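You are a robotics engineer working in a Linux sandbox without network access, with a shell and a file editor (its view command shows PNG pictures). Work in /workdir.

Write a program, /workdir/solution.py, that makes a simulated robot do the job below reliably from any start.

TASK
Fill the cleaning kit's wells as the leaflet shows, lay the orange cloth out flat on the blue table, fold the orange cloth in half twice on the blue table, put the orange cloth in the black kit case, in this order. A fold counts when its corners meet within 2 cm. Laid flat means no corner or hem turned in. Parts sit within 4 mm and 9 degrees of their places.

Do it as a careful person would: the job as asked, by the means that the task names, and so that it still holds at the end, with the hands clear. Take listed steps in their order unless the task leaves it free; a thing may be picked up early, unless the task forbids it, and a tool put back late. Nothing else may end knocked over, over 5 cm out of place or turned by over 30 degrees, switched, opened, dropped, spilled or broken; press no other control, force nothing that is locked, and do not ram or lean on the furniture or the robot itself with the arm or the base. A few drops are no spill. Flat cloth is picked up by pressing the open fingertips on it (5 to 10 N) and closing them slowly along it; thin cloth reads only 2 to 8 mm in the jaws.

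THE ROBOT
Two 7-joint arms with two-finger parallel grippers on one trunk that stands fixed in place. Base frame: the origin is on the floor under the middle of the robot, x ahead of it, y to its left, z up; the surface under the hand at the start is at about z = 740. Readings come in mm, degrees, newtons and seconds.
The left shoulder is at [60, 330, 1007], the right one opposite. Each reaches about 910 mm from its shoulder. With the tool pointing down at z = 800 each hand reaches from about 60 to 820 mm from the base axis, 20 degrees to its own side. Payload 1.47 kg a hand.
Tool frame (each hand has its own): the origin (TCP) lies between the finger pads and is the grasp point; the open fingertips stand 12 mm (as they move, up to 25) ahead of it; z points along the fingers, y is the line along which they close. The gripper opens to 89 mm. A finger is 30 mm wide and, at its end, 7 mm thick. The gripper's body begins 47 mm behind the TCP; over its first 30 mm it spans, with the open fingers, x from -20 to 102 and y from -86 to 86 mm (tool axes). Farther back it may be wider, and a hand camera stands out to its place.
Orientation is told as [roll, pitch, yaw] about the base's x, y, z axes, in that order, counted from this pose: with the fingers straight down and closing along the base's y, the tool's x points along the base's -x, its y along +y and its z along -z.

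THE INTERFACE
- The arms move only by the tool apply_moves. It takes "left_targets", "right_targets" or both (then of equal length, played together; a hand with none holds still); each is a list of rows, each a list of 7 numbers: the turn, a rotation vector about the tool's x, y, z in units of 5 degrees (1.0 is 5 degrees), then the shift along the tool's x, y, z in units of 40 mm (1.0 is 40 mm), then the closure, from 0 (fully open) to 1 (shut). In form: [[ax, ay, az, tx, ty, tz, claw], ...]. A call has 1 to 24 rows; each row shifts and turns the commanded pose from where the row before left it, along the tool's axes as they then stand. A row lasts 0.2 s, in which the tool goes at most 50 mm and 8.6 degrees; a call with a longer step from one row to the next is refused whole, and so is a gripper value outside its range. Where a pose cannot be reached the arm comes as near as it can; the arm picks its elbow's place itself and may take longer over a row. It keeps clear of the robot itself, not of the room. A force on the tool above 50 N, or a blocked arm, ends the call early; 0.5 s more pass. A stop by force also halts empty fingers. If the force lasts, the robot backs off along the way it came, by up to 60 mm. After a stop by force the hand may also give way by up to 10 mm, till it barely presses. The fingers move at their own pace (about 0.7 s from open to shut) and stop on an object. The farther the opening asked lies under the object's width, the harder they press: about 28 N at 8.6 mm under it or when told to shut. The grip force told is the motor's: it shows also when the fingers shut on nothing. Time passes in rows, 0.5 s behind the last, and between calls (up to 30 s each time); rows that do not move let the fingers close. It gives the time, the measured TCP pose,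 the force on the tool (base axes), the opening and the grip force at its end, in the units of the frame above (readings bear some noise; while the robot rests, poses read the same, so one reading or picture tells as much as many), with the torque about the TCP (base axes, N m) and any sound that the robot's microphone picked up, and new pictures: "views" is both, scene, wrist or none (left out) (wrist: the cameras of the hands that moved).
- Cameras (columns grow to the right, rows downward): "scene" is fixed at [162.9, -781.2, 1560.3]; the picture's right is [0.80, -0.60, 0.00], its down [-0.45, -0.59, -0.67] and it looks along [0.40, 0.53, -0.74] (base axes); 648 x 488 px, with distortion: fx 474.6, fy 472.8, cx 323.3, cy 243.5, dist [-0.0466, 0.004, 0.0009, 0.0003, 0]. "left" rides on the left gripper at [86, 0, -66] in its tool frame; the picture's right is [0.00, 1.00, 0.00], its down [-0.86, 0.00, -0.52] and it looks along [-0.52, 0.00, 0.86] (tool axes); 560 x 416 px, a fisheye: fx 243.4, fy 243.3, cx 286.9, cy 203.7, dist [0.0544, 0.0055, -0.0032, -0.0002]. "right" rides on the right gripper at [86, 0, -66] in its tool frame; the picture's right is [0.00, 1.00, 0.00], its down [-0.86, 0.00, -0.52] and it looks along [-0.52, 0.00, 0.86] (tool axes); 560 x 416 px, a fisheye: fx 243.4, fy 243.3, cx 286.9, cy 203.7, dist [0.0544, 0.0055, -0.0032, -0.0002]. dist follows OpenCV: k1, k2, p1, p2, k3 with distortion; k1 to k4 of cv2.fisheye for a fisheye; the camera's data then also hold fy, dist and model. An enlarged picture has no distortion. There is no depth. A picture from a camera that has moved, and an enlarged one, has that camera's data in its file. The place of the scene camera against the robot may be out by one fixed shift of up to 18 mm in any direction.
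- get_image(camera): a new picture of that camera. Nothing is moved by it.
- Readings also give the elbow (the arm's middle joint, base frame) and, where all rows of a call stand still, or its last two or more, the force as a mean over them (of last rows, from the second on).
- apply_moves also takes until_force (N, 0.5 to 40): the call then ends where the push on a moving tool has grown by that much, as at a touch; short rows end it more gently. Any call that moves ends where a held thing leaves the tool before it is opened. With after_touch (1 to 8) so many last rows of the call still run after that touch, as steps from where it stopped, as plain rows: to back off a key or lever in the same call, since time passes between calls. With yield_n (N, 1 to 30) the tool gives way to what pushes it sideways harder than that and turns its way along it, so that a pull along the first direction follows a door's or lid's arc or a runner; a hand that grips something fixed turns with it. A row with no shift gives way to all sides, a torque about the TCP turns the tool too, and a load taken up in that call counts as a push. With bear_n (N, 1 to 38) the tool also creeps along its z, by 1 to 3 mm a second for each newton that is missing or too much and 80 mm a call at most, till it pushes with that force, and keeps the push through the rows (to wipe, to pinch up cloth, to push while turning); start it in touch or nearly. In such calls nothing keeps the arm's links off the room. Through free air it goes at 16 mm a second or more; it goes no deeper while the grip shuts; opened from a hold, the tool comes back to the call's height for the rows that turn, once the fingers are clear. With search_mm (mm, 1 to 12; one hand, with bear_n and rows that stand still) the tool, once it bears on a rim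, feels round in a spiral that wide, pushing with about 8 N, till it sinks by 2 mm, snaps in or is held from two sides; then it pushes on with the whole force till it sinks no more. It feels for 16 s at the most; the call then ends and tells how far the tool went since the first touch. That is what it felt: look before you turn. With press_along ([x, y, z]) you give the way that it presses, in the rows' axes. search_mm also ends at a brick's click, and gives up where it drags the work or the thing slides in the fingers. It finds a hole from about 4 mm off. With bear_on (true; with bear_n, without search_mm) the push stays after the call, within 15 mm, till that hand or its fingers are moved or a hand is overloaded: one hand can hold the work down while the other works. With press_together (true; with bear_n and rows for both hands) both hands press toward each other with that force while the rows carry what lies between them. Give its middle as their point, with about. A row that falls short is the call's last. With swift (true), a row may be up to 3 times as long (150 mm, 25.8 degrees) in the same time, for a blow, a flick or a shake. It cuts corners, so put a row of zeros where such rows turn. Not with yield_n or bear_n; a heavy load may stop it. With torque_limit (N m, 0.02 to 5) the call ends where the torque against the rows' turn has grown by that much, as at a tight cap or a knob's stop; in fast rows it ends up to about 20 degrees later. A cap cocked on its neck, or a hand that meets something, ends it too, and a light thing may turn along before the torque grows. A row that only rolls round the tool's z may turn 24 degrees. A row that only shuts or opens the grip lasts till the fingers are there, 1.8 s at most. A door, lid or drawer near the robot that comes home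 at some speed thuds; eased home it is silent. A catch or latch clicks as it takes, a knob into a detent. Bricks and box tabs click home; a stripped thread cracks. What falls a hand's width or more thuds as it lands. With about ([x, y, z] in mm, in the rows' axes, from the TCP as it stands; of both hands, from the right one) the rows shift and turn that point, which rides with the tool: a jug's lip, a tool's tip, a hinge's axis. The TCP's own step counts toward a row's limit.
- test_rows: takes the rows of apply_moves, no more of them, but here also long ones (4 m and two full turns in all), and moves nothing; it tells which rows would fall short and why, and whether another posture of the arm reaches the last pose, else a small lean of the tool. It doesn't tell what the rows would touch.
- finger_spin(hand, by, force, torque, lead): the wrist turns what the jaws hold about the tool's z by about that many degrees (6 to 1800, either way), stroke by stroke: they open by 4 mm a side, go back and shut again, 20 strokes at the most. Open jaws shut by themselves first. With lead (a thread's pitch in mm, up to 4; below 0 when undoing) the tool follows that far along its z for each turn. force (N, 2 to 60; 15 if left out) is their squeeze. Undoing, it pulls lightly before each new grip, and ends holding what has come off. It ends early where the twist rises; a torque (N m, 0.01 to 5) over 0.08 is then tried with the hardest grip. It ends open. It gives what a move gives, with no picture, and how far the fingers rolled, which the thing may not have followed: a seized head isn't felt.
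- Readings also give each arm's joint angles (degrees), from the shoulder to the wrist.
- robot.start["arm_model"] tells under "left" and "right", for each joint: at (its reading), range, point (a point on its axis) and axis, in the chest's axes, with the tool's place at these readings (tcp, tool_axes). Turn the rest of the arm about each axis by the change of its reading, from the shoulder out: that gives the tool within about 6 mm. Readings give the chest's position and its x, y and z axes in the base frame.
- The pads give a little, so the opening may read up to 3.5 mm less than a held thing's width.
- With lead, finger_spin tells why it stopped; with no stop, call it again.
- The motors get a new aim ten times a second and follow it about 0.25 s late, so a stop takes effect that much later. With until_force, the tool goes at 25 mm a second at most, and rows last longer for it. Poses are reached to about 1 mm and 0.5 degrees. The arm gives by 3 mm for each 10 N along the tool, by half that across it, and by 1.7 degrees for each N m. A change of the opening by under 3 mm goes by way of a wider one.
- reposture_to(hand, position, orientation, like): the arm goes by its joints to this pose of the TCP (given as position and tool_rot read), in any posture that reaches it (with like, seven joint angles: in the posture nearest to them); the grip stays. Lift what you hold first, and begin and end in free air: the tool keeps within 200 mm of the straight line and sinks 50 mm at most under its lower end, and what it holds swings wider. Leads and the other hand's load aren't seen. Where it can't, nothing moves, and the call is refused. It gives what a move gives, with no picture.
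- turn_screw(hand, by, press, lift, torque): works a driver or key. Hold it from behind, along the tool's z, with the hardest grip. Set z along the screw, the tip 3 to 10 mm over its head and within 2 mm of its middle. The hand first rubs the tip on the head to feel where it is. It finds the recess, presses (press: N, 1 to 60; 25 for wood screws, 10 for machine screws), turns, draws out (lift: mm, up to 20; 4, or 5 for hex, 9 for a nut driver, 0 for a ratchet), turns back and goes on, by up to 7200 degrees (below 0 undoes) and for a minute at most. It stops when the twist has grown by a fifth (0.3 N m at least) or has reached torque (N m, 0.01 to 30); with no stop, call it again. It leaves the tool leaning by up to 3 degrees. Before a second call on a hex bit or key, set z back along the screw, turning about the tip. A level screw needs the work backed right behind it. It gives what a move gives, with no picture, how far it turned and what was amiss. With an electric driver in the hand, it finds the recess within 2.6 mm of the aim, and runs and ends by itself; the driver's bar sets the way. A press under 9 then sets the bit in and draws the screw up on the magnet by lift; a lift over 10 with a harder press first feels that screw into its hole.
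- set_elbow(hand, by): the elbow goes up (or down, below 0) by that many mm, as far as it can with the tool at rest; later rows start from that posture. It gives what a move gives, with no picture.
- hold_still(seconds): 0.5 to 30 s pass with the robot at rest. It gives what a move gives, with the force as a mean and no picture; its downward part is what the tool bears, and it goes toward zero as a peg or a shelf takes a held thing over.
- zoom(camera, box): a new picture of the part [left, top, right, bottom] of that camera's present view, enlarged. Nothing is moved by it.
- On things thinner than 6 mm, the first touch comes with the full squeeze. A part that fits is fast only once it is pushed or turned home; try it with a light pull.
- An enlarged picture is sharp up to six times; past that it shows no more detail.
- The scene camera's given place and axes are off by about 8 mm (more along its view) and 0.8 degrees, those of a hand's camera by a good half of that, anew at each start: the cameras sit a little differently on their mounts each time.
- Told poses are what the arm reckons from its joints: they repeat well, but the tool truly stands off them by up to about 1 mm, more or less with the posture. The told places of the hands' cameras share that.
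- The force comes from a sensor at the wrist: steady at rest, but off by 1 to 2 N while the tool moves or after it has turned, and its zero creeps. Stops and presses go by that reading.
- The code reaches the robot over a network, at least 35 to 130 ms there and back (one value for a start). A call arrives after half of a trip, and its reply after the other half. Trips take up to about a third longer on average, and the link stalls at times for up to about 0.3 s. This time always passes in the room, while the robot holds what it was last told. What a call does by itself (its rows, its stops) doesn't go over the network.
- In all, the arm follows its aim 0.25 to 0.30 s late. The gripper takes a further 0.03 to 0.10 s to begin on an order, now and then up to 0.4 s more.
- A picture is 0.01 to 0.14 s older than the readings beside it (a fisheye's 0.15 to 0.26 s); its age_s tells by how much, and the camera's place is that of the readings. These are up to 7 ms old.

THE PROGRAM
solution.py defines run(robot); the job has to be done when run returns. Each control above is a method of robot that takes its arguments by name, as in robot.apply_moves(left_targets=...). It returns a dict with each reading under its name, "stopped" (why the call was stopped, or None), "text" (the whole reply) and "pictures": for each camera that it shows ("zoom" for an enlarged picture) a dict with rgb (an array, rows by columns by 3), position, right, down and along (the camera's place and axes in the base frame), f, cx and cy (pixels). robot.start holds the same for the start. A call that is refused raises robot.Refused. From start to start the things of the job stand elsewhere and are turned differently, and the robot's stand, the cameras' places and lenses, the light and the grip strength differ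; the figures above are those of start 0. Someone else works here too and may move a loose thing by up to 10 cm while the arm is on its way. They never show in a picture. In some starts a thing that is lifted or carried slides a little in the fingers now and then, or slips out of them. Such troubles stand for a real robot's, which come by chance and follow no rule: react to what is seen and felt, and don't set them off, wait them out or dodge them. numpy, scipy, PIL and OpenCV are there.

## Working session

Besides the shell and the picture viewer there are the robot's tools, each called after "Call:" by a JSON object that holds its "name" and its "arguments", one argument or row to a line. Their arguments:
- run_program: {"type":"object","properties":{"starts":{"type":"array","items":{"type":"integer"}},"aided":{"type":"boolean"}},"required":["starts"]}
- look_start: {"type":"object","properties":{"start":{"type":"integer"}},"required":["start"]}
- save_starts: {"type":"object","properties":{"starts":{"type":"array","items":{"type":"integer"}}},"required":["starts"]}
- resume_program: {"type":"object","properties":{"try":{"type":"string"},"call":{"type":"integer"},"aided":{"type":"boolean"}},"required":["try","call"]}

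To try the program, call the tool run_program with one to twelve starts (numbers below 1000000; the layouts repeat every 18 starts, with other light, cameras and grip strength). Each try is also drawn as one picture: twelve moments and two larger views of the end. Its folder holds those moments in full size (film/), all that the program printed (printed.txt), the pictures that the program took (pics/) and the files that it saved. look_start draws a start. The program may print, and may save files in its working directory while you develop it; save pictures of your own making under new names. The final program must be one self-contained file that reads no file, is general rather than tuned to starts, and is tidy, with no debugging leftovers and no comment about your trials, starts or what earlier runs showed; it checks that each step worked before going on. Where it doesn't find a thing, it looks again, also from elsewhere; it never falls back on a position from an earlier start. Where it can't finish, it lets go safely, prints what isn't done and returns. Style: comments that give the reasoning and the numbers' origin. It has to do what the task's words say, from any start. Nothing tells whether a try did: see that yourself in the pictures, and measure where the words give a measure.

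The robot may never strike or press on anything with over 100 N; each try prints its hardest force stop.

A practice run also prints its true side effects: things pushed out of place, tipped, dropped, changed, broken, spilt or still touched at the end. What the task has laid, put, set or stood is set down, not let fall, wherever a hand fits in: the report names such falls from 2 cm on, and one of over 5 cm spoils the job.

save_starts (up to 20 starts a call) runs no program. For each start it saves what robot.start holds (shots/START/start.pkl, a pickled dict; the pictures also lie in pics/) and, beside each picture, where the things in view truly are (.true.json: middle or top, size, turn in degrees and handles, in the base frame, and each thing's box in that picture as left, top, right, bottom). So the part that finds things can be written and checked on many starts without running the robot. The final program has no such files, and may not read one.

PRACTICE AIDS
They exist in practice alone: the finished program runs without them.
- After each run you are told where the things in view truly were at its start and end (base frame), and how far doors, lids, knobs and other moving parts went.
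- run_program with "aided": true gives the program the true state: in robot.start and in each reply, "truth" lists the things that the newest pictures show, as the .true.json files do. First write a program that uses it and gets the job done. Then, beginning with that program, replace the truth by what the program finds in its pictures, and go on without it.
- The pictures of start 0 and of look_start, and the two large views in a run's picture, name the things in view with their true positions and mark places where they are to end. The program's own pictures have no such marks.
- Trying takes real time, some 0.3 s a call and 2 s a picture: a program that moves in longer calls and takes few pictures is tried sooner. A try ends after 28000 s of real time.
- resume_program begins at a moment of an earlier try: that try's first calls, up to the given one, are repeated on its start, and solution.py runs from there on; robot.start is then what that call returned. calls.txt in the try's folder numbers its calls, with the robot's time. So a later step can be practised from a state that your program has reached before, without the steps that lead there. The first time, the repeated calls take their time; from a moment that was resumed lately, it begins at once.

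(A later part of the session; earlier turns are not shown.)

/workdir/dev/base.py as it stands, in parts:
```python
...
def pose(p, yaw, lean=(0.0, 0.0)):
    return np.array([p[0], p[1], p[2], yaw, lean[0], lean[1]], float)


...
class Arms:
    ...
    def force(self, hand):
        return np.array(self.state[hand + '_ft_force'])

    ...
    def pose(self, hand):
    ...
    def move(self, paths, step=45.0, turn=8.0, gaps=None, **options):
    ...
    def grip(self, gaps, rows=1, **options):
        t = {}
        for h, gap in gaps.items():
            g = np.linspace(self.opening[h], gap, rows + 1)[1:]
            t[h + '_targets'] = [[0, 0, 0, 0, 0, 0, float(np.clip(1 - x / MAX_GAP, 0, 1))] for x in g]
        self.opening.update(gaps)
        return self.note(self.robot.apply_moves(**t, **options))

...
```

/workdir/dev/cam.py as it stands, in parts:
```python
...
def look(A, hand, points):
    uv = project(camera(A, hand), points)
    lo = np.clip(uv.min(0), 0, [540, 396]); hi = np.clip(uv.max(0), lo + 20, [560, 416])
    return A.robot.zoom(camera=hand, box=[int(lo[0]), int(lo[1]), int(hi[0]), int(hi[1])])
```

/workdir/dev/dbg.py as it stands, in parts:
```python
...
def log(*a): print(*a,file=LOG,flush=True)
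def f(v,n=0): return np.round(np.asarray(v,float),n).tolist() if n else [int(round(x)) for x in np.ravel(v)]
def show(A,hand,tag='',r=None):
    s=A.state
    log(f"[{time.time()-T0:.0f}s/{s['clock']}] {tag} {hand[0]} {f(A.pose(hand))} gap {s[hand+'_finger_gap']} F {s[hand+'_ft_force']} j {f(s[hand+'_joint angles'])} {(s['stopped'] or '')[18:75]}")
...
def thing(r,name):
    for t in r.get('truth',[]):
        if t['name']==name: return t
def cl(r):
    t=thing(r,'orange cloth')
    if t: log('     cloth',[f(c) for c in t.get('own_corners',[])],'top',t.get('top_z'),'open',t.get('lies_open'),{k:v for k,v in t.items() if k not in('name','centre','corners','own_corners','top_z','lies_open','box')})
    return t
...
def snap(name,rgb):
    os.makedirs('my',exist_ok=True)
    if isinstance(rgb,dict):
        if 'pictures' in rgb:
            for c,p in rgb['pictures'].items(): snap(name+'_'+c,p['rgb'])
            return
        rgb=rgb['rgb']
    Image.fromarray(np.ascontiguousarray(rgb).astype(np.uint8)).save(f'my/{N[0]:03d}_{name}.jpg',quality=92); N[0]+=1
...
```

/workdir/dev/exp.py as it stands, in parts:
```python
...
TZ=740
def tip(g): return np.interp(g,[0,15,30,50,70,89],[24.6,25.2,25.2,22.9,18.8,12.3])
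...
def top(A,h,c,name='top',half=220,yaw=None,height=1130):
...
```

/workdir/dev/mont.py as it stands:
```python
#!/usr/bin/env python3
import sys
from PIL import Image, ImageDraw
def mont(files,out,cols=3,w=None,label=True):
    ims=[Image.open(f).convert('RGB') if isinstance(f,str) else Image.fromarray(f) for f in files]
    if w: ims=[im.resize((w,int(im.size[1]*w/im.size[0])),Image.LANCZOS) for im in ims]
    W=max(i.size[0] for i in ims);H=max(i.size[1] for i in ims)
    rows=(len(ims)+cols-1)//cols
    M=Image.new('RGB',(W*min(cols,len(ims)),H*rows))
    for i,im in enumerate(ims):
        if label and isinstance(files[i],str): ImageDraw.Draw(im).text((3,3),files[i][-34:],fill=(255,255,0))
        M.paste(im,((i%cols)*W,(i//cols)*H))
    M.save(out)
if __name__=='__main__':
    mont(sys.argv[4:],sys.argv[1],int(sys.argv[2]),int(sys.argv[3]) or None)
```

```bash
cd /workdir && cat > solution.py <<'E'
import sys; sys.path.insert(0,'/workdir/dev')
from exp import *
def run(robot):
    A=Arms(robot)
    c=cl(robot.get_image(camera='left'))
    h='left'
    def own(name,pic=True):
        r=robot.zoom(camera=h,box=[100,90,470,350]); 
        if pic: snap(name,r['pictures']['zoom']['rgb'][::-1,::-1])
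        c=thing(r,'orange cloth'); log(name,A.gap(h),f(A.tcp(h)),[f(k) for k in c['own_corners']],c['top_z'],A.state['stopped']); return c
    def side(name,p):
        r=look(A,'right',[np.array(p)+d for d in ([110,110,90],[-110,-110,-40],[110,-110,90],[-110,110,-40])]); snap(name,r['pictures']['zoom'])
    log(c)
    show(A,'right'); show(A,'left')
    spine=np.array([421,71.]); d=np.array([0,-1.]); y=180; g=55
    T=np.array([490,-254.])
    A.move({'right':pose([700,-200,1100],90)})
    p=spine+d*(36-g/2)
    A.move({h:[pose(at(p,820),y),pose(at(p,TZ+14+tip(g)),y)]},gaps={h:g})
    A.grip({h:g},rows=6,bear_n=5); own('touch')
    A.move({h:A.pose(h)+[*(d*g/2),0,0,0,0]},step=g/2/11.9,gaps={h:0},bear_n=7); A.grip({h:0}); own('shut')
    p=A.tcp(h)[:2]
    A.move({h:[pose(at(p+d*20,830),y),pose(at(p+d*60,890),y),pose(at(p+d*100,940),y)]},step=25); own('hang')
    A.move({'right':pose([450,-520,1050],90,(0,30))})
    side('side',at(p+d*100,830))
    A.move({h:[pose(at(T+d*75,950),y),pose(at(T+d*75,900),y)]},step=30); own('over'); side('over',at(T,780))
    A.move({h:[pose(at(T+d*40,875),y),pose(at(T+d*0,840),y)]},step=15); own('mid',0); side('mid',at(T,780))
    A.move({h:[pose(at(T-d*25,810),y),pose(at(T-d*38,781),y)]},step=15); own('down',0); side('down',at(T,780))
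    A.move({h:A.pose(h)+[*(-d*22),0,0,0,0]},step=4,gaps={h:44}); own('open',0)
    A.move({h:A.pose(h)+[0,0,60,0,0,0]},step=15); own('up'); side('up',at(T,780))
    c=top(A,'left',T,half=120,height=1000,yaw=180)
E
```

```text
(no output)
```

Call:
{"name": "resume_program", "arguments": {
  "try": "009_start13",
  "call": 82,
  "aided": true
}}

```text
start 13: the program ran to its end; ended at 165 s after 28 calls; force stops 0; side effects: none; picture: runs/015_start13/film.png
truly, at the start (base frame, mm): solvent bottle middle [734.0, -360.0, 784.0], turned -19.0 degrees; swab tube middle [709.0, -275.0, 781.0], turned -146.0 degrees; reel cleaner middle [648.0, -148.0, 776.0], turned -14.0 degrees; orange cloth middle [532.0, 209.0, 759.0], its own corners [[461.0, 274.0, 749.0], [522.0, 207.0, 743.0], [490.0, 161.0, 756.0], [592.0, 310.0, 741.0]], 27% lying open; blue table top [680.0, 0.0, 740.0], turned -90.0 degrees; black kit case top [490.0, -254.0, 744.0], turned -90.0 degrees
truly, at the end (base frame, mm): solvent bottle middle [734.0, -360.0, 784.0], turned -19.0 degrees; swab tube middle [709.0, -275.0, 781.0], turned -146.0 degrees; reel cleaner middle [648.0, -148.0, 776.0], turned -14.0 degrees; orange cloth middle [482.0, -222.0, 756.0], its own corners [[407.0, -225.0, 745.0], [412.0, -228.0, 745.0], [409.0, -241.0, 745.0], [419.0, -259.0, 745.0]], 18% lying open; blue table top [680.0, 0.0, 740.0], turned -90.0 degrees; black kit case top [490.0, -254.0, 744.0], turned -90.0 degrees; black kit case middle [490.0, -290.0, 755.0], turned -90.0 degrees
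```

```bash
cd /workdir && cat runs/015_start13/log.txt | cut -c1-260; python3 dev/mont.py pics/a.png 4 330 runs/015_start13/my/*.jpg
```

```text
     cloth [[347, -76, 741], [349, -76, 743], [344, -80, 745], [349, -62, 760]] top 761.0 open 0.26 {}
{'name': 'orange cloth', 'centre': [417.0, -8.0, 744.0], 'corners': [[344.0, -80.0, 745.0], [493.0, -79.0, 741.0], [496.0, 65.0, 748.0], [350.0, 70.0, 744.0]], 'top_z': 761.0, 'own_corners': [[347.0, -76.0, 741.0], [349.0, -76.0, 743.0], [344.0, -80.0, 745.0],
[1s/133.8]  r [401, -200, 1000, 90, 0, 0] gap 49.6 F [0.0, -0.8, 0.2] j [28, -22, -6, 133, -2, 69, 113] 
[1s/133.8]  l [450, -41, 1130, 270, 0, 12] gap 88.8 F [-0.4, -1.0, 0.3] j [47, 26, 2, 54, -9, 109, 136] 
touch 54.7 [421, 63, 765] [[347, -76, 741], [349, -76, 743], [344, -80, 745], [349, -62, 760]] 761.0 None
shut 6.1 [422, 36, 768] [[354, -83, 741], [357, -84, 743], [351, -87, 745], [355, -67, 760]] 767.0 None
hang 3.2 [421, -65, 936] [[359, -52, 767], [360, -57, 771], [358, -61, 772], [365, -83, 797]] 932.0 None
over 3.2 [466, -237, 945] [[403, -240, 776], [406, -242, 780], [405, -246, 780], [412, -265, 807]] 941.0 None
mid 3.2 [466, -238, 943] [[402, -241, 774], [405, -243, 778], [404, -247, 778], [411, -265, 805]] 939.0 None
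down 3.2 [490, -217, 782] [[407, -225, 745], [412, -227, 745], [409, -241, 745], [420, -259, 749]] 781.0 None
open 44.0 [490, -194, 781] [[407, -225, 745], [412, -228, 745], [409, -241, 745], [420, -259, 745]] 793.0 None
up 44.0 [490, -194, 840] [[407, -225, 745], [412, -228, 745], [409, -241, 745], [419, -259, 745]] 790.0 None
     cloth [[407, -225, 745], [412, -228, 745], [409, -241, 745], [419, -259, 745]] top 790.0 open 0.18 {}
```

View /workdir/pics/a.png

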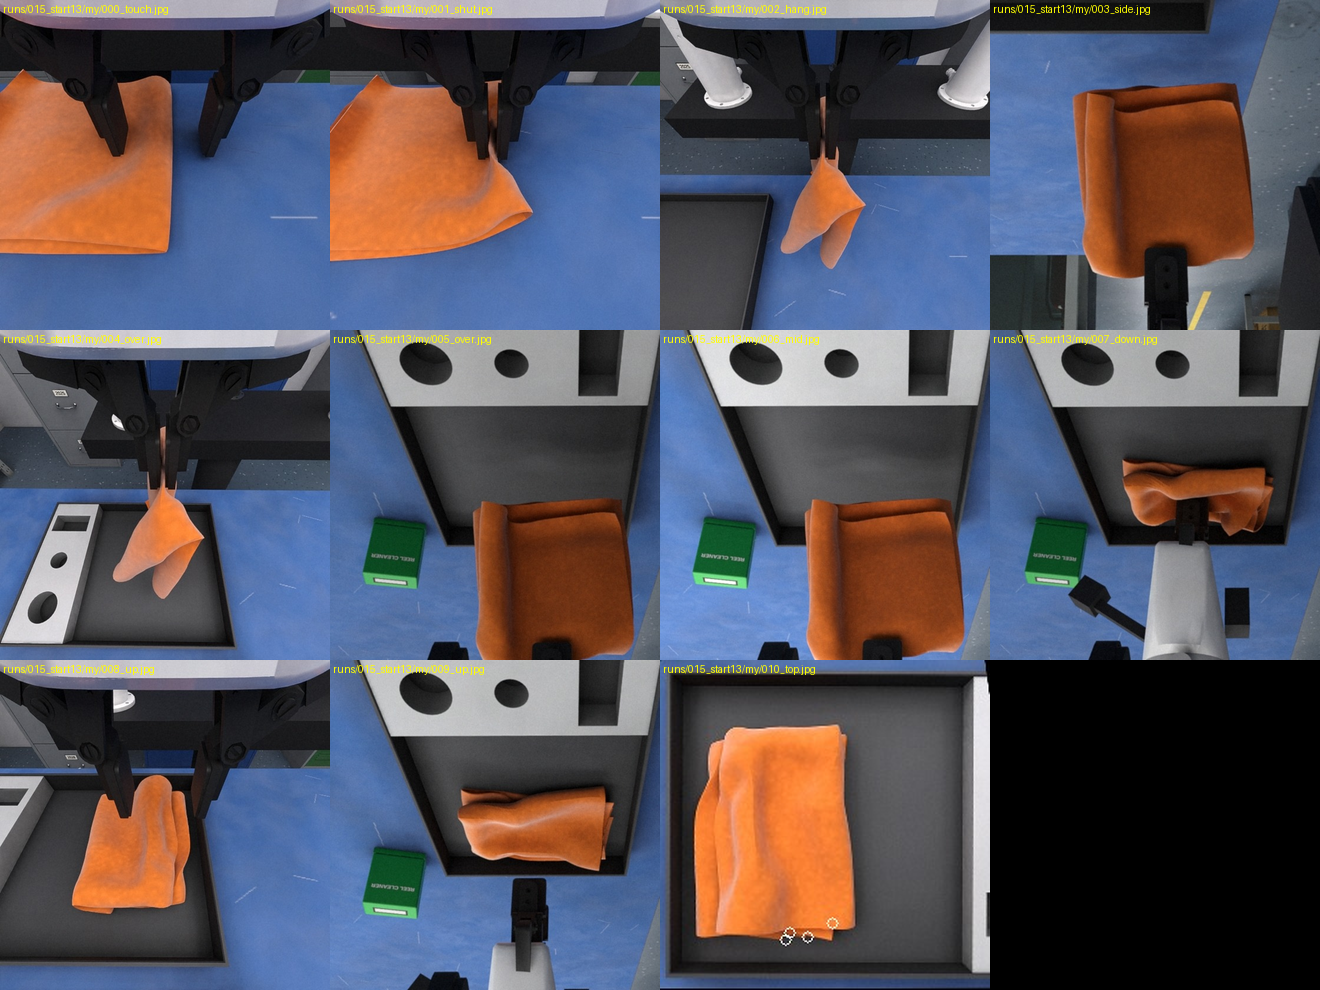

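```bash
cd /workdir && cat > solution.py <<'E'
import sys; sys.path.insert(0,'/workdir/dev')
from exp import *
def run(robot):
    A=Arms(robot)
    h='right'
    def own(name,pic=True):
        r=robot.zoom(camera=h,box=[100,90,470,350]); 
        if pic: snap(name,r['pictures']['zoom']['rgb'][::-1,::-1])
        c=thing(r,'orange cloth'); log(name,A.gap(h),f(A.tcp(h)),[f(k) for k in c['own_corners']],c['top_z'],A.state['stopped']); return c
    def side(name,p):
        r=look(A,'left',[np.array(p)+d for d in ([110,110,90],[-110,-110,-40],[110,-110,90],[-110,110,-40])]); snap(name,r['pictures']['zoom']['rgb'][::-1,::-1])
    spine=np.array([421,71.]); d=np.array([0,-1.]); y=180; g=55
    T=np.array([490,-254.])
    A.move({'left':pose([450,330,1050],270)})
    p=spine+d*(36-g/2)
    A.move({h:[pose(at(p,900),y),pose(at(p,TZ+14+tip(g)),y)]},gaps={h:g})
    A.grip({h:g},rows=6,bear_n=5); own('touch',0)
    A.move({h:A.pose(h)+[*(d*g/2),0,0,0,0]},step=g/2/11.9,gaps={h:0},bear_n=7); A.grip({h:0}); own('shut')
    p=A.tcp(h)[:2]
    A.move({h:[pose(at(p+d*20,830),y),pose(at(p+d*60,890),y),pose(at(p+d*100,950),y)]},step=25); own('hang',0)
    A.move({h:[pose(at(T+d*75,950),y),pose(at(T+d*75,915),y)]},step=30); own('over')
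    A.move({'left':pose([680,80,950],240,(-20,-45))}); side('over',at(T,780))
    A.move({h:[pose(at(T+d*40,885),y),pose(at(T+d*0,845),y)]},step=15); own('mid'); side('mid',at(T,780))
    A.move({h:[pose(at(T-d*25,810),y),pose(at(T-d*38,781),y)]},step=15); own('down'); side('down',at(T,780))
    A.move({h:A.pose(h)+[*(-d*22),0,0,0,0]},step=4,gaps={h:44}); own('open',0)
    A.move({h:A.pose(h)+[0,0,60,0,0,0]},step=15); own('up'); side('up',at(T,780))
    c=top(A,h,T,half=120,height=1000,yaw=180)
E
```

```text
(no output)
```

Call:
{"name": "resume_program", "arguments": {
  "try": "009_start13",
  "call": 82,
  "aided": true
}}

```text
start 13: the program ran to its end; ended at 166 s after 26 calls; force stops 0; side effects: none; picture: runs/016_start13/film.png
truly, at the start (base frame, mm): solvent bottle middle [734.0, -360.0, 784.0], turned -19.0 degrees; swab tube middle [709.0, -275.0, 781.0], turned -146.0 degrees; reel cleaner middle [648.0, -148.0, 776.0], turned -14.0 degrees; orange cloth middle [532.0, 209.0, 759.0], its own corners [[461.0, 274.0, 749.0], [522.0, 207.0, 743.0], [490.0, 161.0, 756.0], [592.0, 310.0, 741.0]], 27% lying open; blue table top [680.0, 0.0, 740.0], turned -90.0 degrees; black kit case top [490.0, -254.0, 744.0], turned -90.0 degrees
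truly, at the end (base frame, mm): solvent bottle middle [734.0, -360.0, 784.0], turned -19.0 degrees; swab tube middle [709.0, -275.0, 781.0], turned -146.0 degrees; reel cleaner middle [648.0, -148.0, 776.0], turned -14.0 degrees; orange cloth middle [496.0, -265.0, 759.0], its own corners [[430.0, -301.0, 745.0], [432.0, -312.0, 745.0], [433.0, -339.0, 745.0], [431.0, -322.0, 758.0]], 22% lying open; blue table top [680.0, 0.0, 740.0], turned -90.0 degrees; black kit case top [490.0, -254.0, 744.0], turned -90.0 degrees; black kit case middle [490.0, -290.0, 755.0], turned -90.0 degrees; leaflet middle [886.0, -291.0, 873.0], turned -89.0 degrees
```

```bash
cd /workdir && cat runs/016_start13/log.txt | cut -c1-260; python3 dev/mont.py pics/a.png 5 270 runs/016_start13/my/*.jpg
```

```text
touch 55.2 [422, 64, 766] [[347, -76, 741], [349, -76, 743], [344, -80, 745], [349, -62, 760]] 761.0 None
shut 3.2 [422, 38, 768] [[346, -78, 741], [349, -79, 743], [343, -82, 745], [347, -60, 760]] 767.0 None
hang 3.2 [421, -65, 946] [[364, -37, 786], [363, -54, 785], [368, -62, 781], [361, -79, 811]] 941.0 None
over 3.2 [491, -329, 916] [[431, -309, 755], [433, -320, 755], [438, -330, 751], [432, -346, 781]] 911.0 None
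mid 3.2 [490, -254, 845] [[430, -301, 745], [433, -312, 745], [432, -338, 745], [433, -319, 759]] 841.0 None
down 3.2 [490, -216, 781] [[430, -301, 745], [432, -312, 745], [434, -339, 745], [432, -322, 758]] 777.0 None
open 44.5 [490, -194, 782] [[430, -301, 745], [432, -312, 745], [434, -339, 745], [431, -322, 758]] 777.0 None
up 44.5 [490, -195, 840] [[430, -301, 745], [432, -312, 745], [433, -339, 745], [431, -322, 758]] 783.0 None
     cloth [[430, -301, 745], [432, -312, 745], [433, -339, 745], [431, -322, 758]] top 783.0 open 0.22 {}
```

View /workdir/pics/a.png

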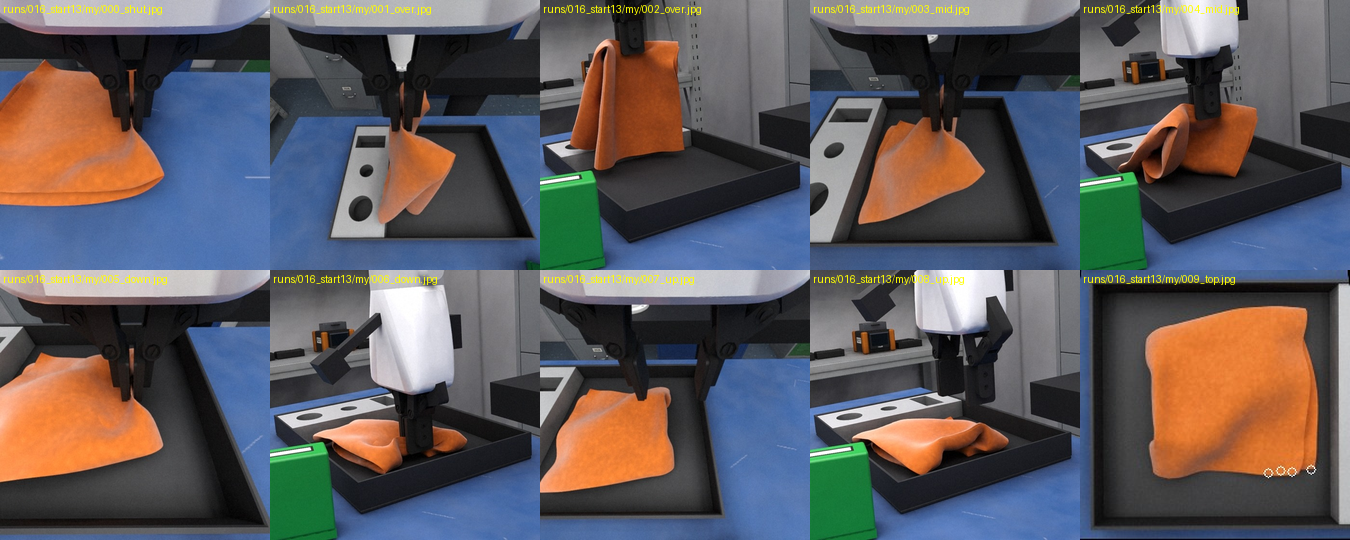

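```bash
cd /workdir && cat > solution.py <<'E'
import sys; sys.path.insert(0,'/workdir/dev')
from exp import *
def run(robot):
    A=Arms(robot)
    h='right'
    def own(name,pic=True):
        r=robot.zoom(camera=h,box=[100,90,470,350]); 
        if pic: snap(name,r['pictures']['zoom']['rgb'][::-1,::-1])
        c=thing(r,'orange cloth'); log(name,A.gap(h),f(A.tcp(h)),A.force(h),[f(k) for k in c['own_corners']],c['top_z'],A.state['stopped']); return c
    def side(name,p):
        r=look(A,'left',[np.array(p)+d for d in ([110,110,90],[-110,-110,-40],[110,-110,90],[-110,110,-40])]); snap(name,r['pictures']['zoom']['rgb'][::-1,::-1])
    def epinch(e,d,y,lean=0,g=55,inner=36):
        p=e+d*(inner-g/2-22*np.radians(lean))
        A.move({h:[pose(at(p,850),y,d*lean),pose(at(p,TZ+14+tip(g)),y,d*lean)]},gaps={h:g})
        A.grip({h:g},rows=6,bear_n=5); own('touch',0)
        A.move({h:A.pose(h)+[*(d*g/2),0,0,0,0]},step=g/2/11.9,gaps={h:0},bear_n=7); A.grip({h:0}); own('shut')
    A.move({'left':pose([450,400,1050],270)})
    y=180; d=np.array([0,1.])
    epinch(np.array([410,-76.]),d,y,5)
    a=A.tcp(h); b=at([410,215-36],777)
    t=np.linspace(0,1,14)[1:]
    A.move({h:[pose(a+(b-a)*(1-np.cos(np.pi*s))/2+[0,0,75*np.sin(np.pi*s)],y) for s in t]},step=25); own('over',0)
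    A.move({h:A.pose(h)+[*(d*25),0,0,0,0]},step=4,gaps={h:50})
    A.move({h:A.pose(h)+[0,0,60,0,0,0]},step=15); c=own('up'); log(c['corners'])
    T=np.array([490,-254.])
    epinch(np.array([421,70.]),d,y)
    p=A.tcp(h)[:2]
    A.move({h:[pose(at(p,778),y),pose([470,20,778],y),pose([490,-40,778],y),pose([490,-100,785],y)]},step=15); own('drag')
    A.move({'left':pose([700,120,950],240,(-20,-45))}); side('drag',[490,-100,780])
    A.move({h:[pose([490,-135,808],y),pose([490,-190,808],y)]},step=12); own('rim'); side('rim',[490,-160,780])
    A.move({h:[pose([490,-260,795],y)]},step=12); own('mid',0); side('mid',at(T,780))
    A.move({h:[pose([490,-305,783],y)]},step=12); own('down'); side('down',at(T,780))
    A.move({h:A.pose(h)+[*(-d*12),0,0,0,0]},step=2,gaps={h:30}); own('open',0)
    A.move({h:A.pose(h)+[0,0,60,0,0,0]},step=15); own('up'); side('up',at(T,780))
    c=top(A,h,T,half=120,height=1000,yaw=180)
E
```

```text
(no output)
```

Call:
{"name": "resume_program", "arguments": {
  "try": "008_start13",
  "call": 57,
  "aided": true
}}

```text
start 13: the program ran to its end; ended at 151 s after 38 calls; force stops 0; side effects: none; picture: runs/017_start13/film.png
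truly, at the start (base frame, mm): solvent bottle middle [734.0, -360.0, 784.0], turned -19.0 degrees; swab tube middle [709.0, -275.0, 781.0], turned -146.0 degrees; reel cleaner middle [648.0, -148.0, 776.0], turned -14.0 degrees; orange cloth middle [532.0, 209.0, 759.0], its own corners [[461.0, 274.0, 749.0], [522.0, 207.0, 743.0], [490.0, 161.0, 756.0], [592.0, 310.0, 741.0]], 27% lying open; blue table top [680.0, 0.0, 740.0], turned -90.0 degrees; black kit case top [490.0, -254.0, 744.0], turned -90.0 degrees
truly, at the end (base frame, mm): solvent bottle middle [734.0, -360.0, 784.0], turned -19.0 degrees; swab tube middle [709.0, -275.0, 781.0], turned -146.0 degrees; reel cleaner middle [648.0, -148.0, 776.0], turned -14.0 degrees; orange cloth middle [479.0, -257.0, 750.0], its own corners [[402.0, -213.0, 754.0], [409.0, -194.0, 756.0], [403.0, -195.0, 759.0], [404.0, -184.0, 745.0]], 26% lying open; blue table top [680.0, 0.0, 740.0], turned -90.0 degrees; black kit case top [490.0, -254.0, 744.0], turned -90.0 degrees; black kit case middle [490.0, -290.0, 755.0], turned -90.0 degrees
```

```bash
cd /workdir && cat runs/017_start13/log.txt | cut -c1-260; python3 dev/mont.py pics/a.png 5 270 runs/017_start13/my/*.jpg
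```

```text
touch 54.1 [410, -68, 765] [-0.7 -1.   1.6] [[346, -78, 741], [349, -74, 744], [360, 215, 759], [346, 214, 741]] 759.0 None
shut 6.7 [411, -40, 766] [ 0.  -2.3  7.1] [[356, -66, 741], [361, -64, 744], [360, 215, 759], [346, 214, 741]] 768.0 None
over 6.7 [409, 179, 774] [-0.3 -0.5  0. ] [[352, 154, 749], [356, 155, 758], [352, 214, 756], [348, 213, 741]] 777.0 None
up 49.6 [409, 204, 834] [ 0.   0.  -0.1] [[345, 208, 756], [347, 216, 754], [348, 215, 752], [348, 213, 741]] 761.0 None
[[347.0, 70.0, 741.0], [494.0, 70.0, 746.0], [492.0, 216.0, 747.0], [347.0, 216.0, 754.0]]
touch 55.2 [422, 80, 765] [-0.6 -0.1  4.6] [[345, 208, 756], [347, 216, 755], [348, 215, 752], [348, 213, 741]] 761.0 None
shut 6.7 [423, 107, 768] [ 0.  -2.9  8.4] [[348, 211, 755], [350, 219, 754], [351, 218, 752], [350, 216, 741]] 764.0 None
drag 3.5 [489, -100, 780] [-0.1 -0.2  0. ] [[402, -8, 751], [403, 6, 751], [399, 9, 752], [399, 10, 741]] 779.0 None
rim 3.5 [489, -190, 808] [-0.1 -0.4 -0.2] [[401, -109, 750], [408, -91, 751], [403, -89, 752], [403, -84, 741]] 808.0 None
mid 3.5 [490, -260, 795] [-0.6 -0.5  0.2] [[402, -174, 757], [410, -161, 770], [403, -167, 768], [404, -154, 768]] 794.0 None
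down 3.5 [490, -306, 783] [ 0.  -0.4 -0.4] [[402, -215, 754], [408, -196, 756], [403, -195, 758], [404, -184, 745]] 783.0 None
open 30.4 [490, -317, 783] [ 0.  -0.5  0. ] [[402, -213, 754], [409, -194, 756], [403, -195, 759], [404, -184, 745]] 773.0 None
up 30.4 [490, -317, 843] [-0.3 -0.5 -0.3] [[402, -213, 754], [409, -194, 756], [403, -195, 759], [404, -184, 745]] 773.0 None
     cloth [[402, -213, 754], [409, -194, 756], [403, -195, 759], [404, -184, 745]] top 773.0 open 0.26 {}
```

View /workdir/pics/a.png

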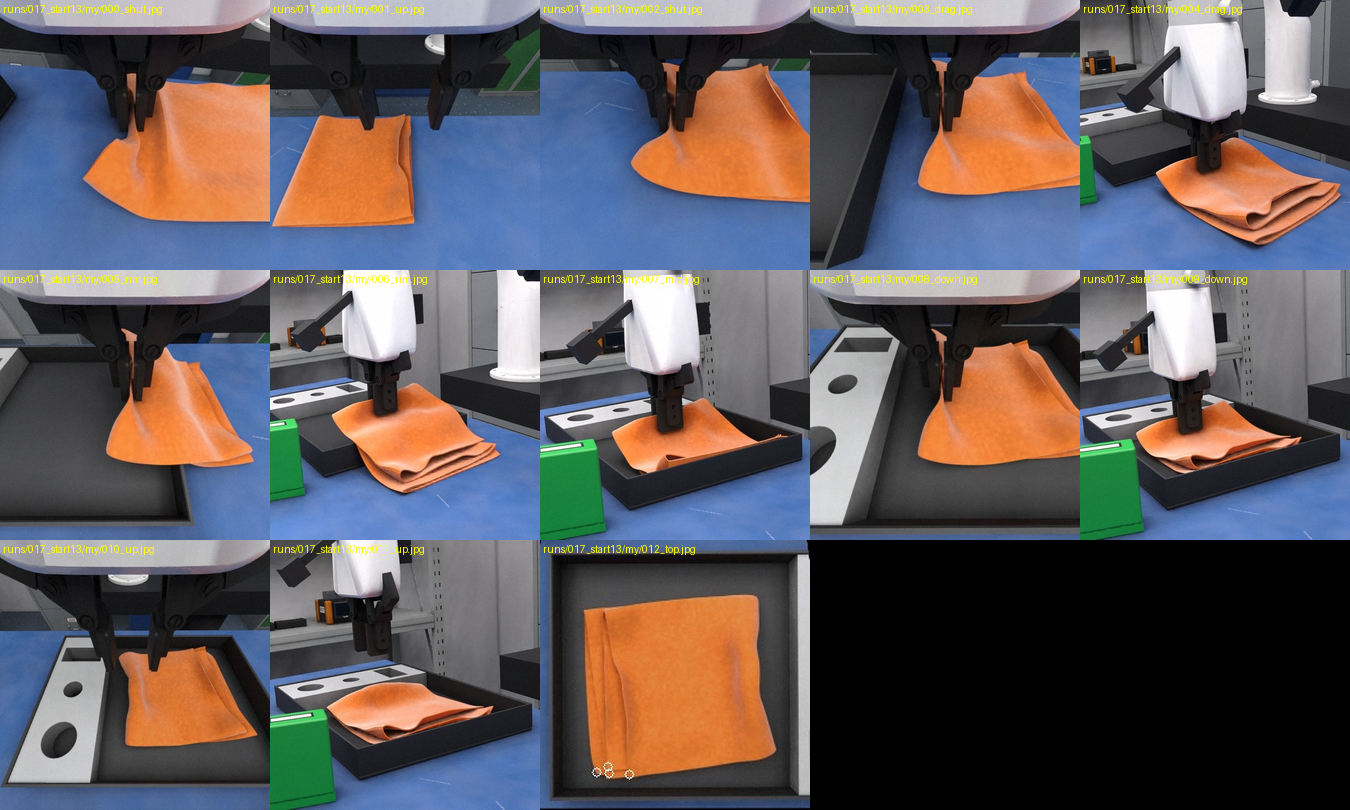

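```bash
cd /workdir && sed -n '56,76p' runs/017_start13/calls.txt | cut -c1-110 && cat > solution.py <<'E'
import sys; sys.path.insert(0,'/workdir/dev')
from exp import *
def run(robot):
    A=Arms(robot)
    h='right'
    def own(name,pic=True):
        r=robot.zoom(camera=h,box=[100,90,470,350]); 
        if pic: snap(name,r['pictures']['zoom']['rgb'][::-1,::-1])
        c=thing(r,'orange cloth'); log(name,A.gap(h),f(A.tcp(h)),A.force(h),[f(k) for k in c['own_corners']],c['top_z'],A.state['stopped']); return c
    def side(name,p):
        r=look(A,'left',[np.array(p)+d for d in ([110,110,90],[-110,-110,-40],[110,-110,90],[-110,110,-40])]); snap(name,r['pictures']['zoom']['rgb'][::-1,::-1])
    T=np.array([490,-254.]); y=270; g=55
    p=np.array([421,70+12.])
    A.move({h:[pose(at(p,850),y),pose(at(p,TZ+14+tip(g)),y)]},gaps={h:g})
    A.grip({h:g},rows=6,bear_n=5); own('touch',0)
    A.grip({h:0},rows=14,bear_n=8); A.grip({h:0}); own('shut')
    A.move({h:[pose(at(p,778),y),pose([470,10,778],y),pose([490,-40,778],y),pose([490,-110,785],y)]},step=15); own('drag')
    A.move({'left':pose([700,120,950],240,(-20,-45))}); side('drag',[490,-100,780])
    A.move({h:[pose([490,-135,808],y),pose([490,-190,808],y)]},step=12); own('rim',0); side('rim',[490,-160,780])
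    A.move({h:[pose([490,-260,795],y)]},step=12); own('mid',0); side('mid',at(T,780))
    A.move({h:[pose([490,-318,780],y)]},step=12); own('down',0); side('down',at(T,780))
    A.grip({h:50},rows=6); own('open',0)
    A.move({h:A.pose(h)+[0,0,60,0,0,0]},step=15); own('up'); side('up',at(T,780))
    c=top(A,h,T,half=120,height=1000,yaw=180)
E
```

```text
56 101.8 s apply_moves
57 102.0 s zoom
58 104.7 s apply_moves
59 108.2 s apply_moves
60 110.0 s apply_moves
61 110.2 s zoom
62 113.3 s apply_moves
63 114.2 s apply_moves
64 114.3 s zoom
65 118.4 s apply_moves
66 118.5 s zoom
67 120.6 s apply_moves
68 122.1 s apply_moves
69 122.2 s zoom
70 124.5 s apply_moves
71 126.4 s apply_moves
72 126.5 s zoom
73 129.7 s apply_moves
74 130.5 s apply_moves
75 130.7 s zoom
76 135.1 s apply_moves
```

Call:
{"name": "resume_program", "arguments": {
  "try": "017_start13",
  "call": 68,
  "aided": true
}}

```text
start 13: the program ran to its end; ended at 160 s after 26 calls; force stops 0; side effects: none; picture: runs/018_start13/film.png
truly, at the start (base frame, mm): solvent bottle middle [734.0, -360.0, 784.0], turned -19.0 degrees; swab tube middle [709.0, -275.0, 781.0], turned -146.0 degrees; reel cleaner middle [648.0, -148.0, 776.0], turned -14.0 degrees; orange cloth middle [532.0, 209.0, 759.0], its own corners [[461.0, 274.0, 749.0], [522.0, 207.0, 743.0], [490.0, 161.0, 756.0], [592.0, 310.0, 741.0]], 27% lying open; blue table top [680.0, 0.0, 740.0], turned -90.0 degrees; black kit case top [490.0, -254.0, 744.0], turned -90.0 degrees
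truly, at the end (base frame, mm): solvent bottle middle [734.0, -360.0, 784.0], turned -19.0 degrees; swab tube middle [709.0, -275.0, 781.0], turned -146.0 degrees; reel cleaner middle [648.0, -148.0, 776.0], turned -14.0 degrees; orange cloth middle [492.0, -255.0, 749.0], its own corners [[406.0, -211.0, 745.0], [445.0, -166.0, 754.0], [446.0, -166.0, 752.0], [447.0, -169.0, 745.0]], 27% lying open; blue table top [680.0, 0.0, 740.0], turned -90.0 degrees; black kit case top [490.0, -254.0, 744.0], turned -90.0 degrees; black kit case middle [490.0, -290.0, 755.0], turned -90.0 degrees
```

```bash
cd /workdir && cat runs/018_start13/log.txt | cut -c1-260; python3 dev/mont.py pics/a.png 5 270 runs/018_start13/my/*.jpg
```

```text
touch 54.7 [422, 83, 769] [-0.9 -0.7  4.8] [[345, 208, 756], [347, 216, 754], [348, 215, 752], [347, 213, 741]] 761.0 None
shut 4.0 [423, 84, 769] [-0.3 -1.5  9.1] [[339, 190, 747], [355, 216, 754], [357, 216, 752], [356, 214, 741]] 775.0 None
drag 2.4 [488, -112, 780] [-0.4 -0.3  0.2] [[410, -2, 746], [427, 25, 754], [428, 24, 751], [428, 23, 741]] 774.0 None
rim 2.4 [489, -190, 809] [-0.1 -0.4  0. ] [[409, -103, 742], [444, -55, 753], [444, -56, 751], [444, -58, 741]] 800.0 None
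mid 2.4 [490, -261, 794] [-0.4 -0.5 -0.2] [[407, -162, 749], [442, -171, 793], [443, -162, 793], [446, -144, 782]] 793.0 None
down 2.4 [489, -318, 780] [-0.5 -0.2  0.2] [[407, -213, 745], [445, -166, 754], [446, -166, 752], [447, -169, 745]] 774.0 None
open 49.6 [490, -317, 779] [ 0.4 -0.4  0. ] [[406, -210, 745], [445, -166, 754], [446, -166, 752], [447, -169, 745]] 775.0 None
up 49.6 [490, -318, 840] [-0.5 -0.9  0.1] [[406, -211, 745], [445, -166, 754], [446, -166, 752], [447, -169, 745]] 776.0 None
     cloth [[406, -211, 745], [445, -166, 754], [446, -166, 752], [447, -169, 745]] top 776.0 open 0.27 {}
```

View /workdir/pics/a.png

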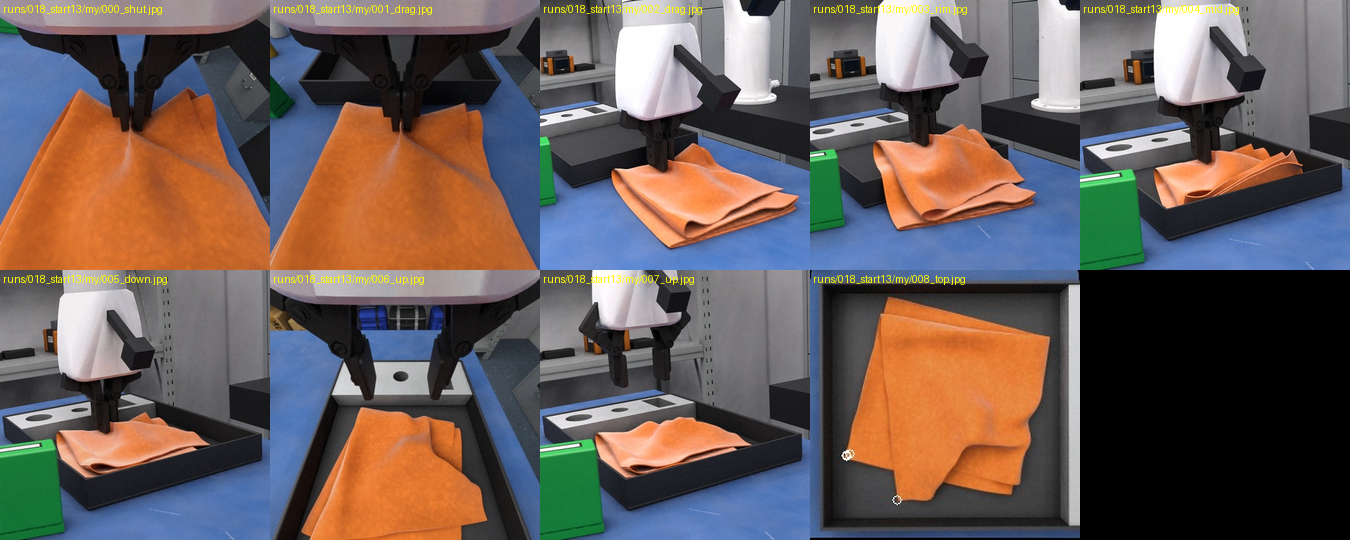

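```bash
cd /workdir && cat >> dev/dbg.py <<'E'
def variant():
    p='/workdir/dev/counter'
    n=int(open(p).read()) if os.path.exists(p) else 0
    return int(os.path.basename(os.getcwd())[:3])-n
E
echo 19 > dev/counter; cat > solution.py <<'E'
import sys; sys.path.insert(0,'/workdir/dev')
from exp import *
def run(robot):
    A=Arms(robot)
    h='right'
    def own(name,pic=True):
        r=robot.zoom(camera=h,box=[160,130,410,310]); 
        if pic: snap(name,r['pictures']['zoom']['rgb'][::-1,::-1])
        c=thing(r,'orange cloth'); K=np.array(c['own_corners']); log(name,A.gap(h),f(A.tcp(h)),f(K[3]),[f(k-K[3]) for k in K[:3]],c['top_z'],A.state['stopped'] or ''); return c
    def epinch(e,d,y,lean=0,g=55,inner=36,bear=7):
        p=e+d*(inner-g/2-22*np.radians(lean))
        A.move({h:[pose(at(p,850),y,d*lean),pose(at(p,TZ+14+tip(g)),y,d*lean)]},gaps={h:g})
        A.grip({h:g},rows=6,bear_n=5); own('touch',0)
        A.move({h:A.pose(h)+[*(d*g/2),0,0,0,0]},step=g/2/11.9,gaps={h:0},bear_n=bear); A.grip({h:0}); own('shut')
    T=np.array([490,-254.]); y=180; d=np.array([0,1.])
    v=[dict(lean=8,g=65,inner=48,bear=10),dict(lean=10,g=40,inner=20,bear=10),dict(lean=0,g=70,inner=66,bear=8)][variant()]; log(v)
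    epinch(np.array([421,70.]),d,y,**v)
    p=A.tcp(h)[:2]; e=v['inner']-36
    A.move({h:[pose(at(p,778),y),pose([470,20+e,778],y),pose([490,-40+e,778],y),pose([490,-100+e/2,785],y)]},step=15); own('drag',0)
    A.move({h:[pose([490,-135,808],y),pose([490,-190,808],y)]},step=12); own('rim')
    A.move({h:[pose([490,-260,795],y),pose([490,-300+e,783],y)]},step=12); own('down')
    A.move({h:A.pose(h)+[*(-d*15),0,0,0,0]},step=2,gaps={h:36})
    A.move({h:A.pose(h)+[0,0,60,0,0,0]},step=15); own('up')
    c=top(A,h,T,half=120,height=1000,yaw=180)
E
```

```text
(no output)
```

Call:
{"name": "resume_program", "arguments": {
  "try": "017_start13",
  "call": 68,
  "aided": true
}}

```text
start 13: the program ran to its end; ended at 146 s after 17 calls; force stops 0; side effects: none; picture: runs/019_start13/film.png
truly, at the start (base frame, mm): solvent bottle middle [734.0, -360.0, 784.0], turned -19.0 degrees; swab tube middle [709.0, -275.0, 781.0], turned -146.0 degrees; reel cleaner middle [648.0, -148.0, 776.0], turned -14.0 degrees; orange cloth middle [532.0, 209.0, 759.0], its own corners [[461.0, 274.0, 749.0], [522.0, 207.0, 743.0], [490.0, 161.0, 756.0], [592.0, 310.0, 741.0]], 27% lying open; blue table top [680.0, 0.0, 740.0], turned -90.0 degrees; black kit case top [490.0, -254.0, 744.0], turned -90.0 degrees
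truly, at the end (base frame, mm): solvent bottle middle [734.0, -360.0, 784.0], turned -19.0 degrees; swab tube middle [709.0, -275.0, 781.0], turned -146.0 degrees; reel cleaner middle [648.0, -148.0, 776.0], turned -14.0 degrees; orange cloth middle [483.0, -242.0, 749.0], its own corners [[419.0, -181.0, 753.0], [424.0, -168.0, 752.0], [416.0, -161.0, 755.0], [416.0, -163.0, 745.0]], 26% lying open; blue table top [680.0, 0.0, 740.0], turned -90.0 degrees; black kit case top [490.0, -254.0, 744.0], turned -90.0 degrees; black kit case middle [490.0, -290.0, 755.0], turned -90.0 degrees
```

Call:
{"name": "resume_program", "arguments": {
  "try": "017_start13",
  "call": 68,
  "aided": true
}}

```text
start 13: the program ran to its end; ended at 147 s after 17 calls; force stops 0; side effects: none; picture: runs/020_start13/film.png
truly, at the start (base frame, mm): solvent bottle middle [734.0, -360.0, 784.0], turned -19.0 degrees; swab tube middle [709.0, -275.0, 781.0], turned -146.0 degrees; reel cleaner middle [648.0, -148.0, 776.0], turned -14.0 degrees; orange cloth middle [532.0, 209.0, 759.0], its own corners [[461.0, 274.0, 749.0], [522.0, 207.0, 743.0], [490.0, 161.0, 756.0], [592.0, 310.0, 741.0]], 27% lying open; blue table top [680.0, 0.0, 740.0], turned -90.0 degrees; black kit case top [490.0, -254.0, 744.0], turned -90.0 degrees
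truly, at the end (base frame, mm): solvent bottle middle [734.0, -360.0, 784.0], turned -19.0 degrees; swab tube middle [709.0, -275.0, 781.0], turned -146.0 degrees; reel cleaner middle [648.0, -148.0, 776.0], turned -14.0 degrees; orange cloth middle [485.0, -260.0, 748.0], its own corners [[408.0, -206.0, 752.0], [418.0, -185.0, 755.0], [417.0, -184.0, 753.0], [420.0, -184.0, 745.0]], 27% lying open; blue table top [680.0, 0.0, 740.0], turned -90.0 degrees; black kit case top [490.0, -256.0, 744.0], turned -90.0 degrees; black kit case middle [490.0, -293.0, 755.0], turned -90.0 degrees
```

Call:
{"name": "resume_program", "arguments": {
  "try": "017_start13",
  "call": 68,
  "aided": true
}}

```text
start 13: the program ran to its end; ended at 146 s after 17 calls; force stops 0; side effects: none; picture: runs/021_start13/film.png
truly, at the start (base frame, mm): solvent bottle middle [734.0, -360.0, 784.0], turned -19.0 degrees; swab tube middle [709.0, -275.0, 781.0], turned -146.0 degrees; reel cleaner middle [648.0, -148.0, 776.0], turned -14.0 degrees; orange cloth middle [532.0, 209.0, 759.0], its own corners [[461.0, 274.0, 749.0], [522.0, 207.0, 743.0], [490.0, 161.0, 756.0], [592.0, 310.0, 741.0]], 27% lying open; blue table top [680.0, 0.0, 740.0], turned -90.0 degrees; black kit case top [490.0, -254.0, 744.0], turned -90.0 degrees
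truly, at the end (base frame, mm): solvent bottle middle [734.0, -360.0, 784.0], turned -19.0 degrees; swab tube middle [709.0, -275.0, 781.0], turned -146.0 degrees; reel cleaner middle [648.0, -148.0, 776.0], turned -14.0 degrees; orange cloth middle [486.0, -250.0, 751.0], its own corners [[413.0, -194.0, 754.0], [417.0, -180.0, 754.0], [418.0, -179.0, 752.0], [421.0, -180.0, 745.0]], 23% lying open; blue table top [680.0, 0.0, 740.0], turned -90.0 degrees; black kit case top [490.0, -254.0, 744.0], turned -90.0 degrees; black kit case middle [490.0, -290.0, 755.0], turned -90.0 degrees
```

```bash
cd /workdir && cat runs/0{19,20,21}_start13/log.txt | grep -v cloth | cut -c1-260; python3 dev/mont.py pics/a.png 5 240 runs/0{19,20,21}_start13/my/*.jpg
```

```text
{'lean': 8, 'g': 65, 'inner': 48, 'bear': 10}
touch 65.3 [422, 84, 765] [348, 213, 741] [[-3, -5, 15], [-1, 3, 13], [0, 2, 11]] 761.0 
shut 3.5 [423, 118, 767] [344, 227, 741] [[-2, -7, 12], [-1, 2, 13], [0, 1, 10]] 769.0 
drag 3.2 [488, -96, 782] [418, 26, 741] [[-1, -16, 11], [2, -3, 11], [0, 1, 11]] 783.0 
rim 3.2 [490, -189, 808] [418, -77, 741] [[1, -17, 9], [5, -4, 10], [1, 1, 11]] 810.0 
down 3.2 [490, -288, 783] [416, -163, 745] [[3, -19, 8], [7, -5, 8], [0, 1, 10]] 784.0 
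up 35.5 [491, -304, 843] [416, -163, 745] [[3, -18, 8], [8, -5, 7], [0, 2, 10]] 771.0 
{'lean': 10, 'g': 40, 'inner': 20, 'bear': 10}
touch 40.8 [422, 68, 768] [347, 213, 741] [[-2, -5, 15], [0, 3, 13], [1, 2, 11]] 761.0 
shut 6.7 [424, 89, 768] [345, 222, 741] [[-3, -10, 12], [0, 2, 13], [1, 2, 11]] 765.0 
drag 2.9 [488, -108, 780] [413, 21, 741] [[-3, -12, 11], [-1, 2, 13], [0, 1, 10]] 770.0 
rim 2.9 [490, -190, 808] [418, -70, 741] [[-7, -15, 10], [0, 2, 13], [1, 1, 11]] 797.0 
down 2.9 [490, -316, 784] [420, -182, 745] [[-12, -21, 7], [-2, 0, 10], [-2, 0, 8]] 773.0 
up 35.5 [490, -332, 844] [420, -184, 745] [[-12, -22, 7], [-2, -1, 10], [-3, 0, 8]] 768.0 
{'lean': 0, 'g': 70, 'inner': 66, 'bear': 8}
touch 70.1 [422, 102, 762] [347, 213, 741] [[-2, -5, 15], [0, 3, 14], [1, 2, 11]] 761.0 
shut 9.6 [424, 136, 768] [350, 216, 741] [[-3, -5, 14], [-1, 3, 13], [0, 2, 10]] 775.0 
drag 9.1 [489, -85, 781] [414, 0, 741] [[-1, -10, 12], [-1, 2, 13], [0, 1, 10]] 788.0 
rim 9.1 [490, -190, 808] [420, -112, 741] [[-6, -4, 17], [-1, 8, 9], [0, 7, 7]] 815.0 
down 9.1 [490, -270, 783] [421, -179, 745] [[-8, -15, 9], [-4, 0, 9], [-3, 0, 7]] 790.0 
up 36.5 [491, -286, 843] [421, -180, 745] [[-8, -14, 9], [-4, 0, 9], [-3, 1, 7]] 775.0 
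```

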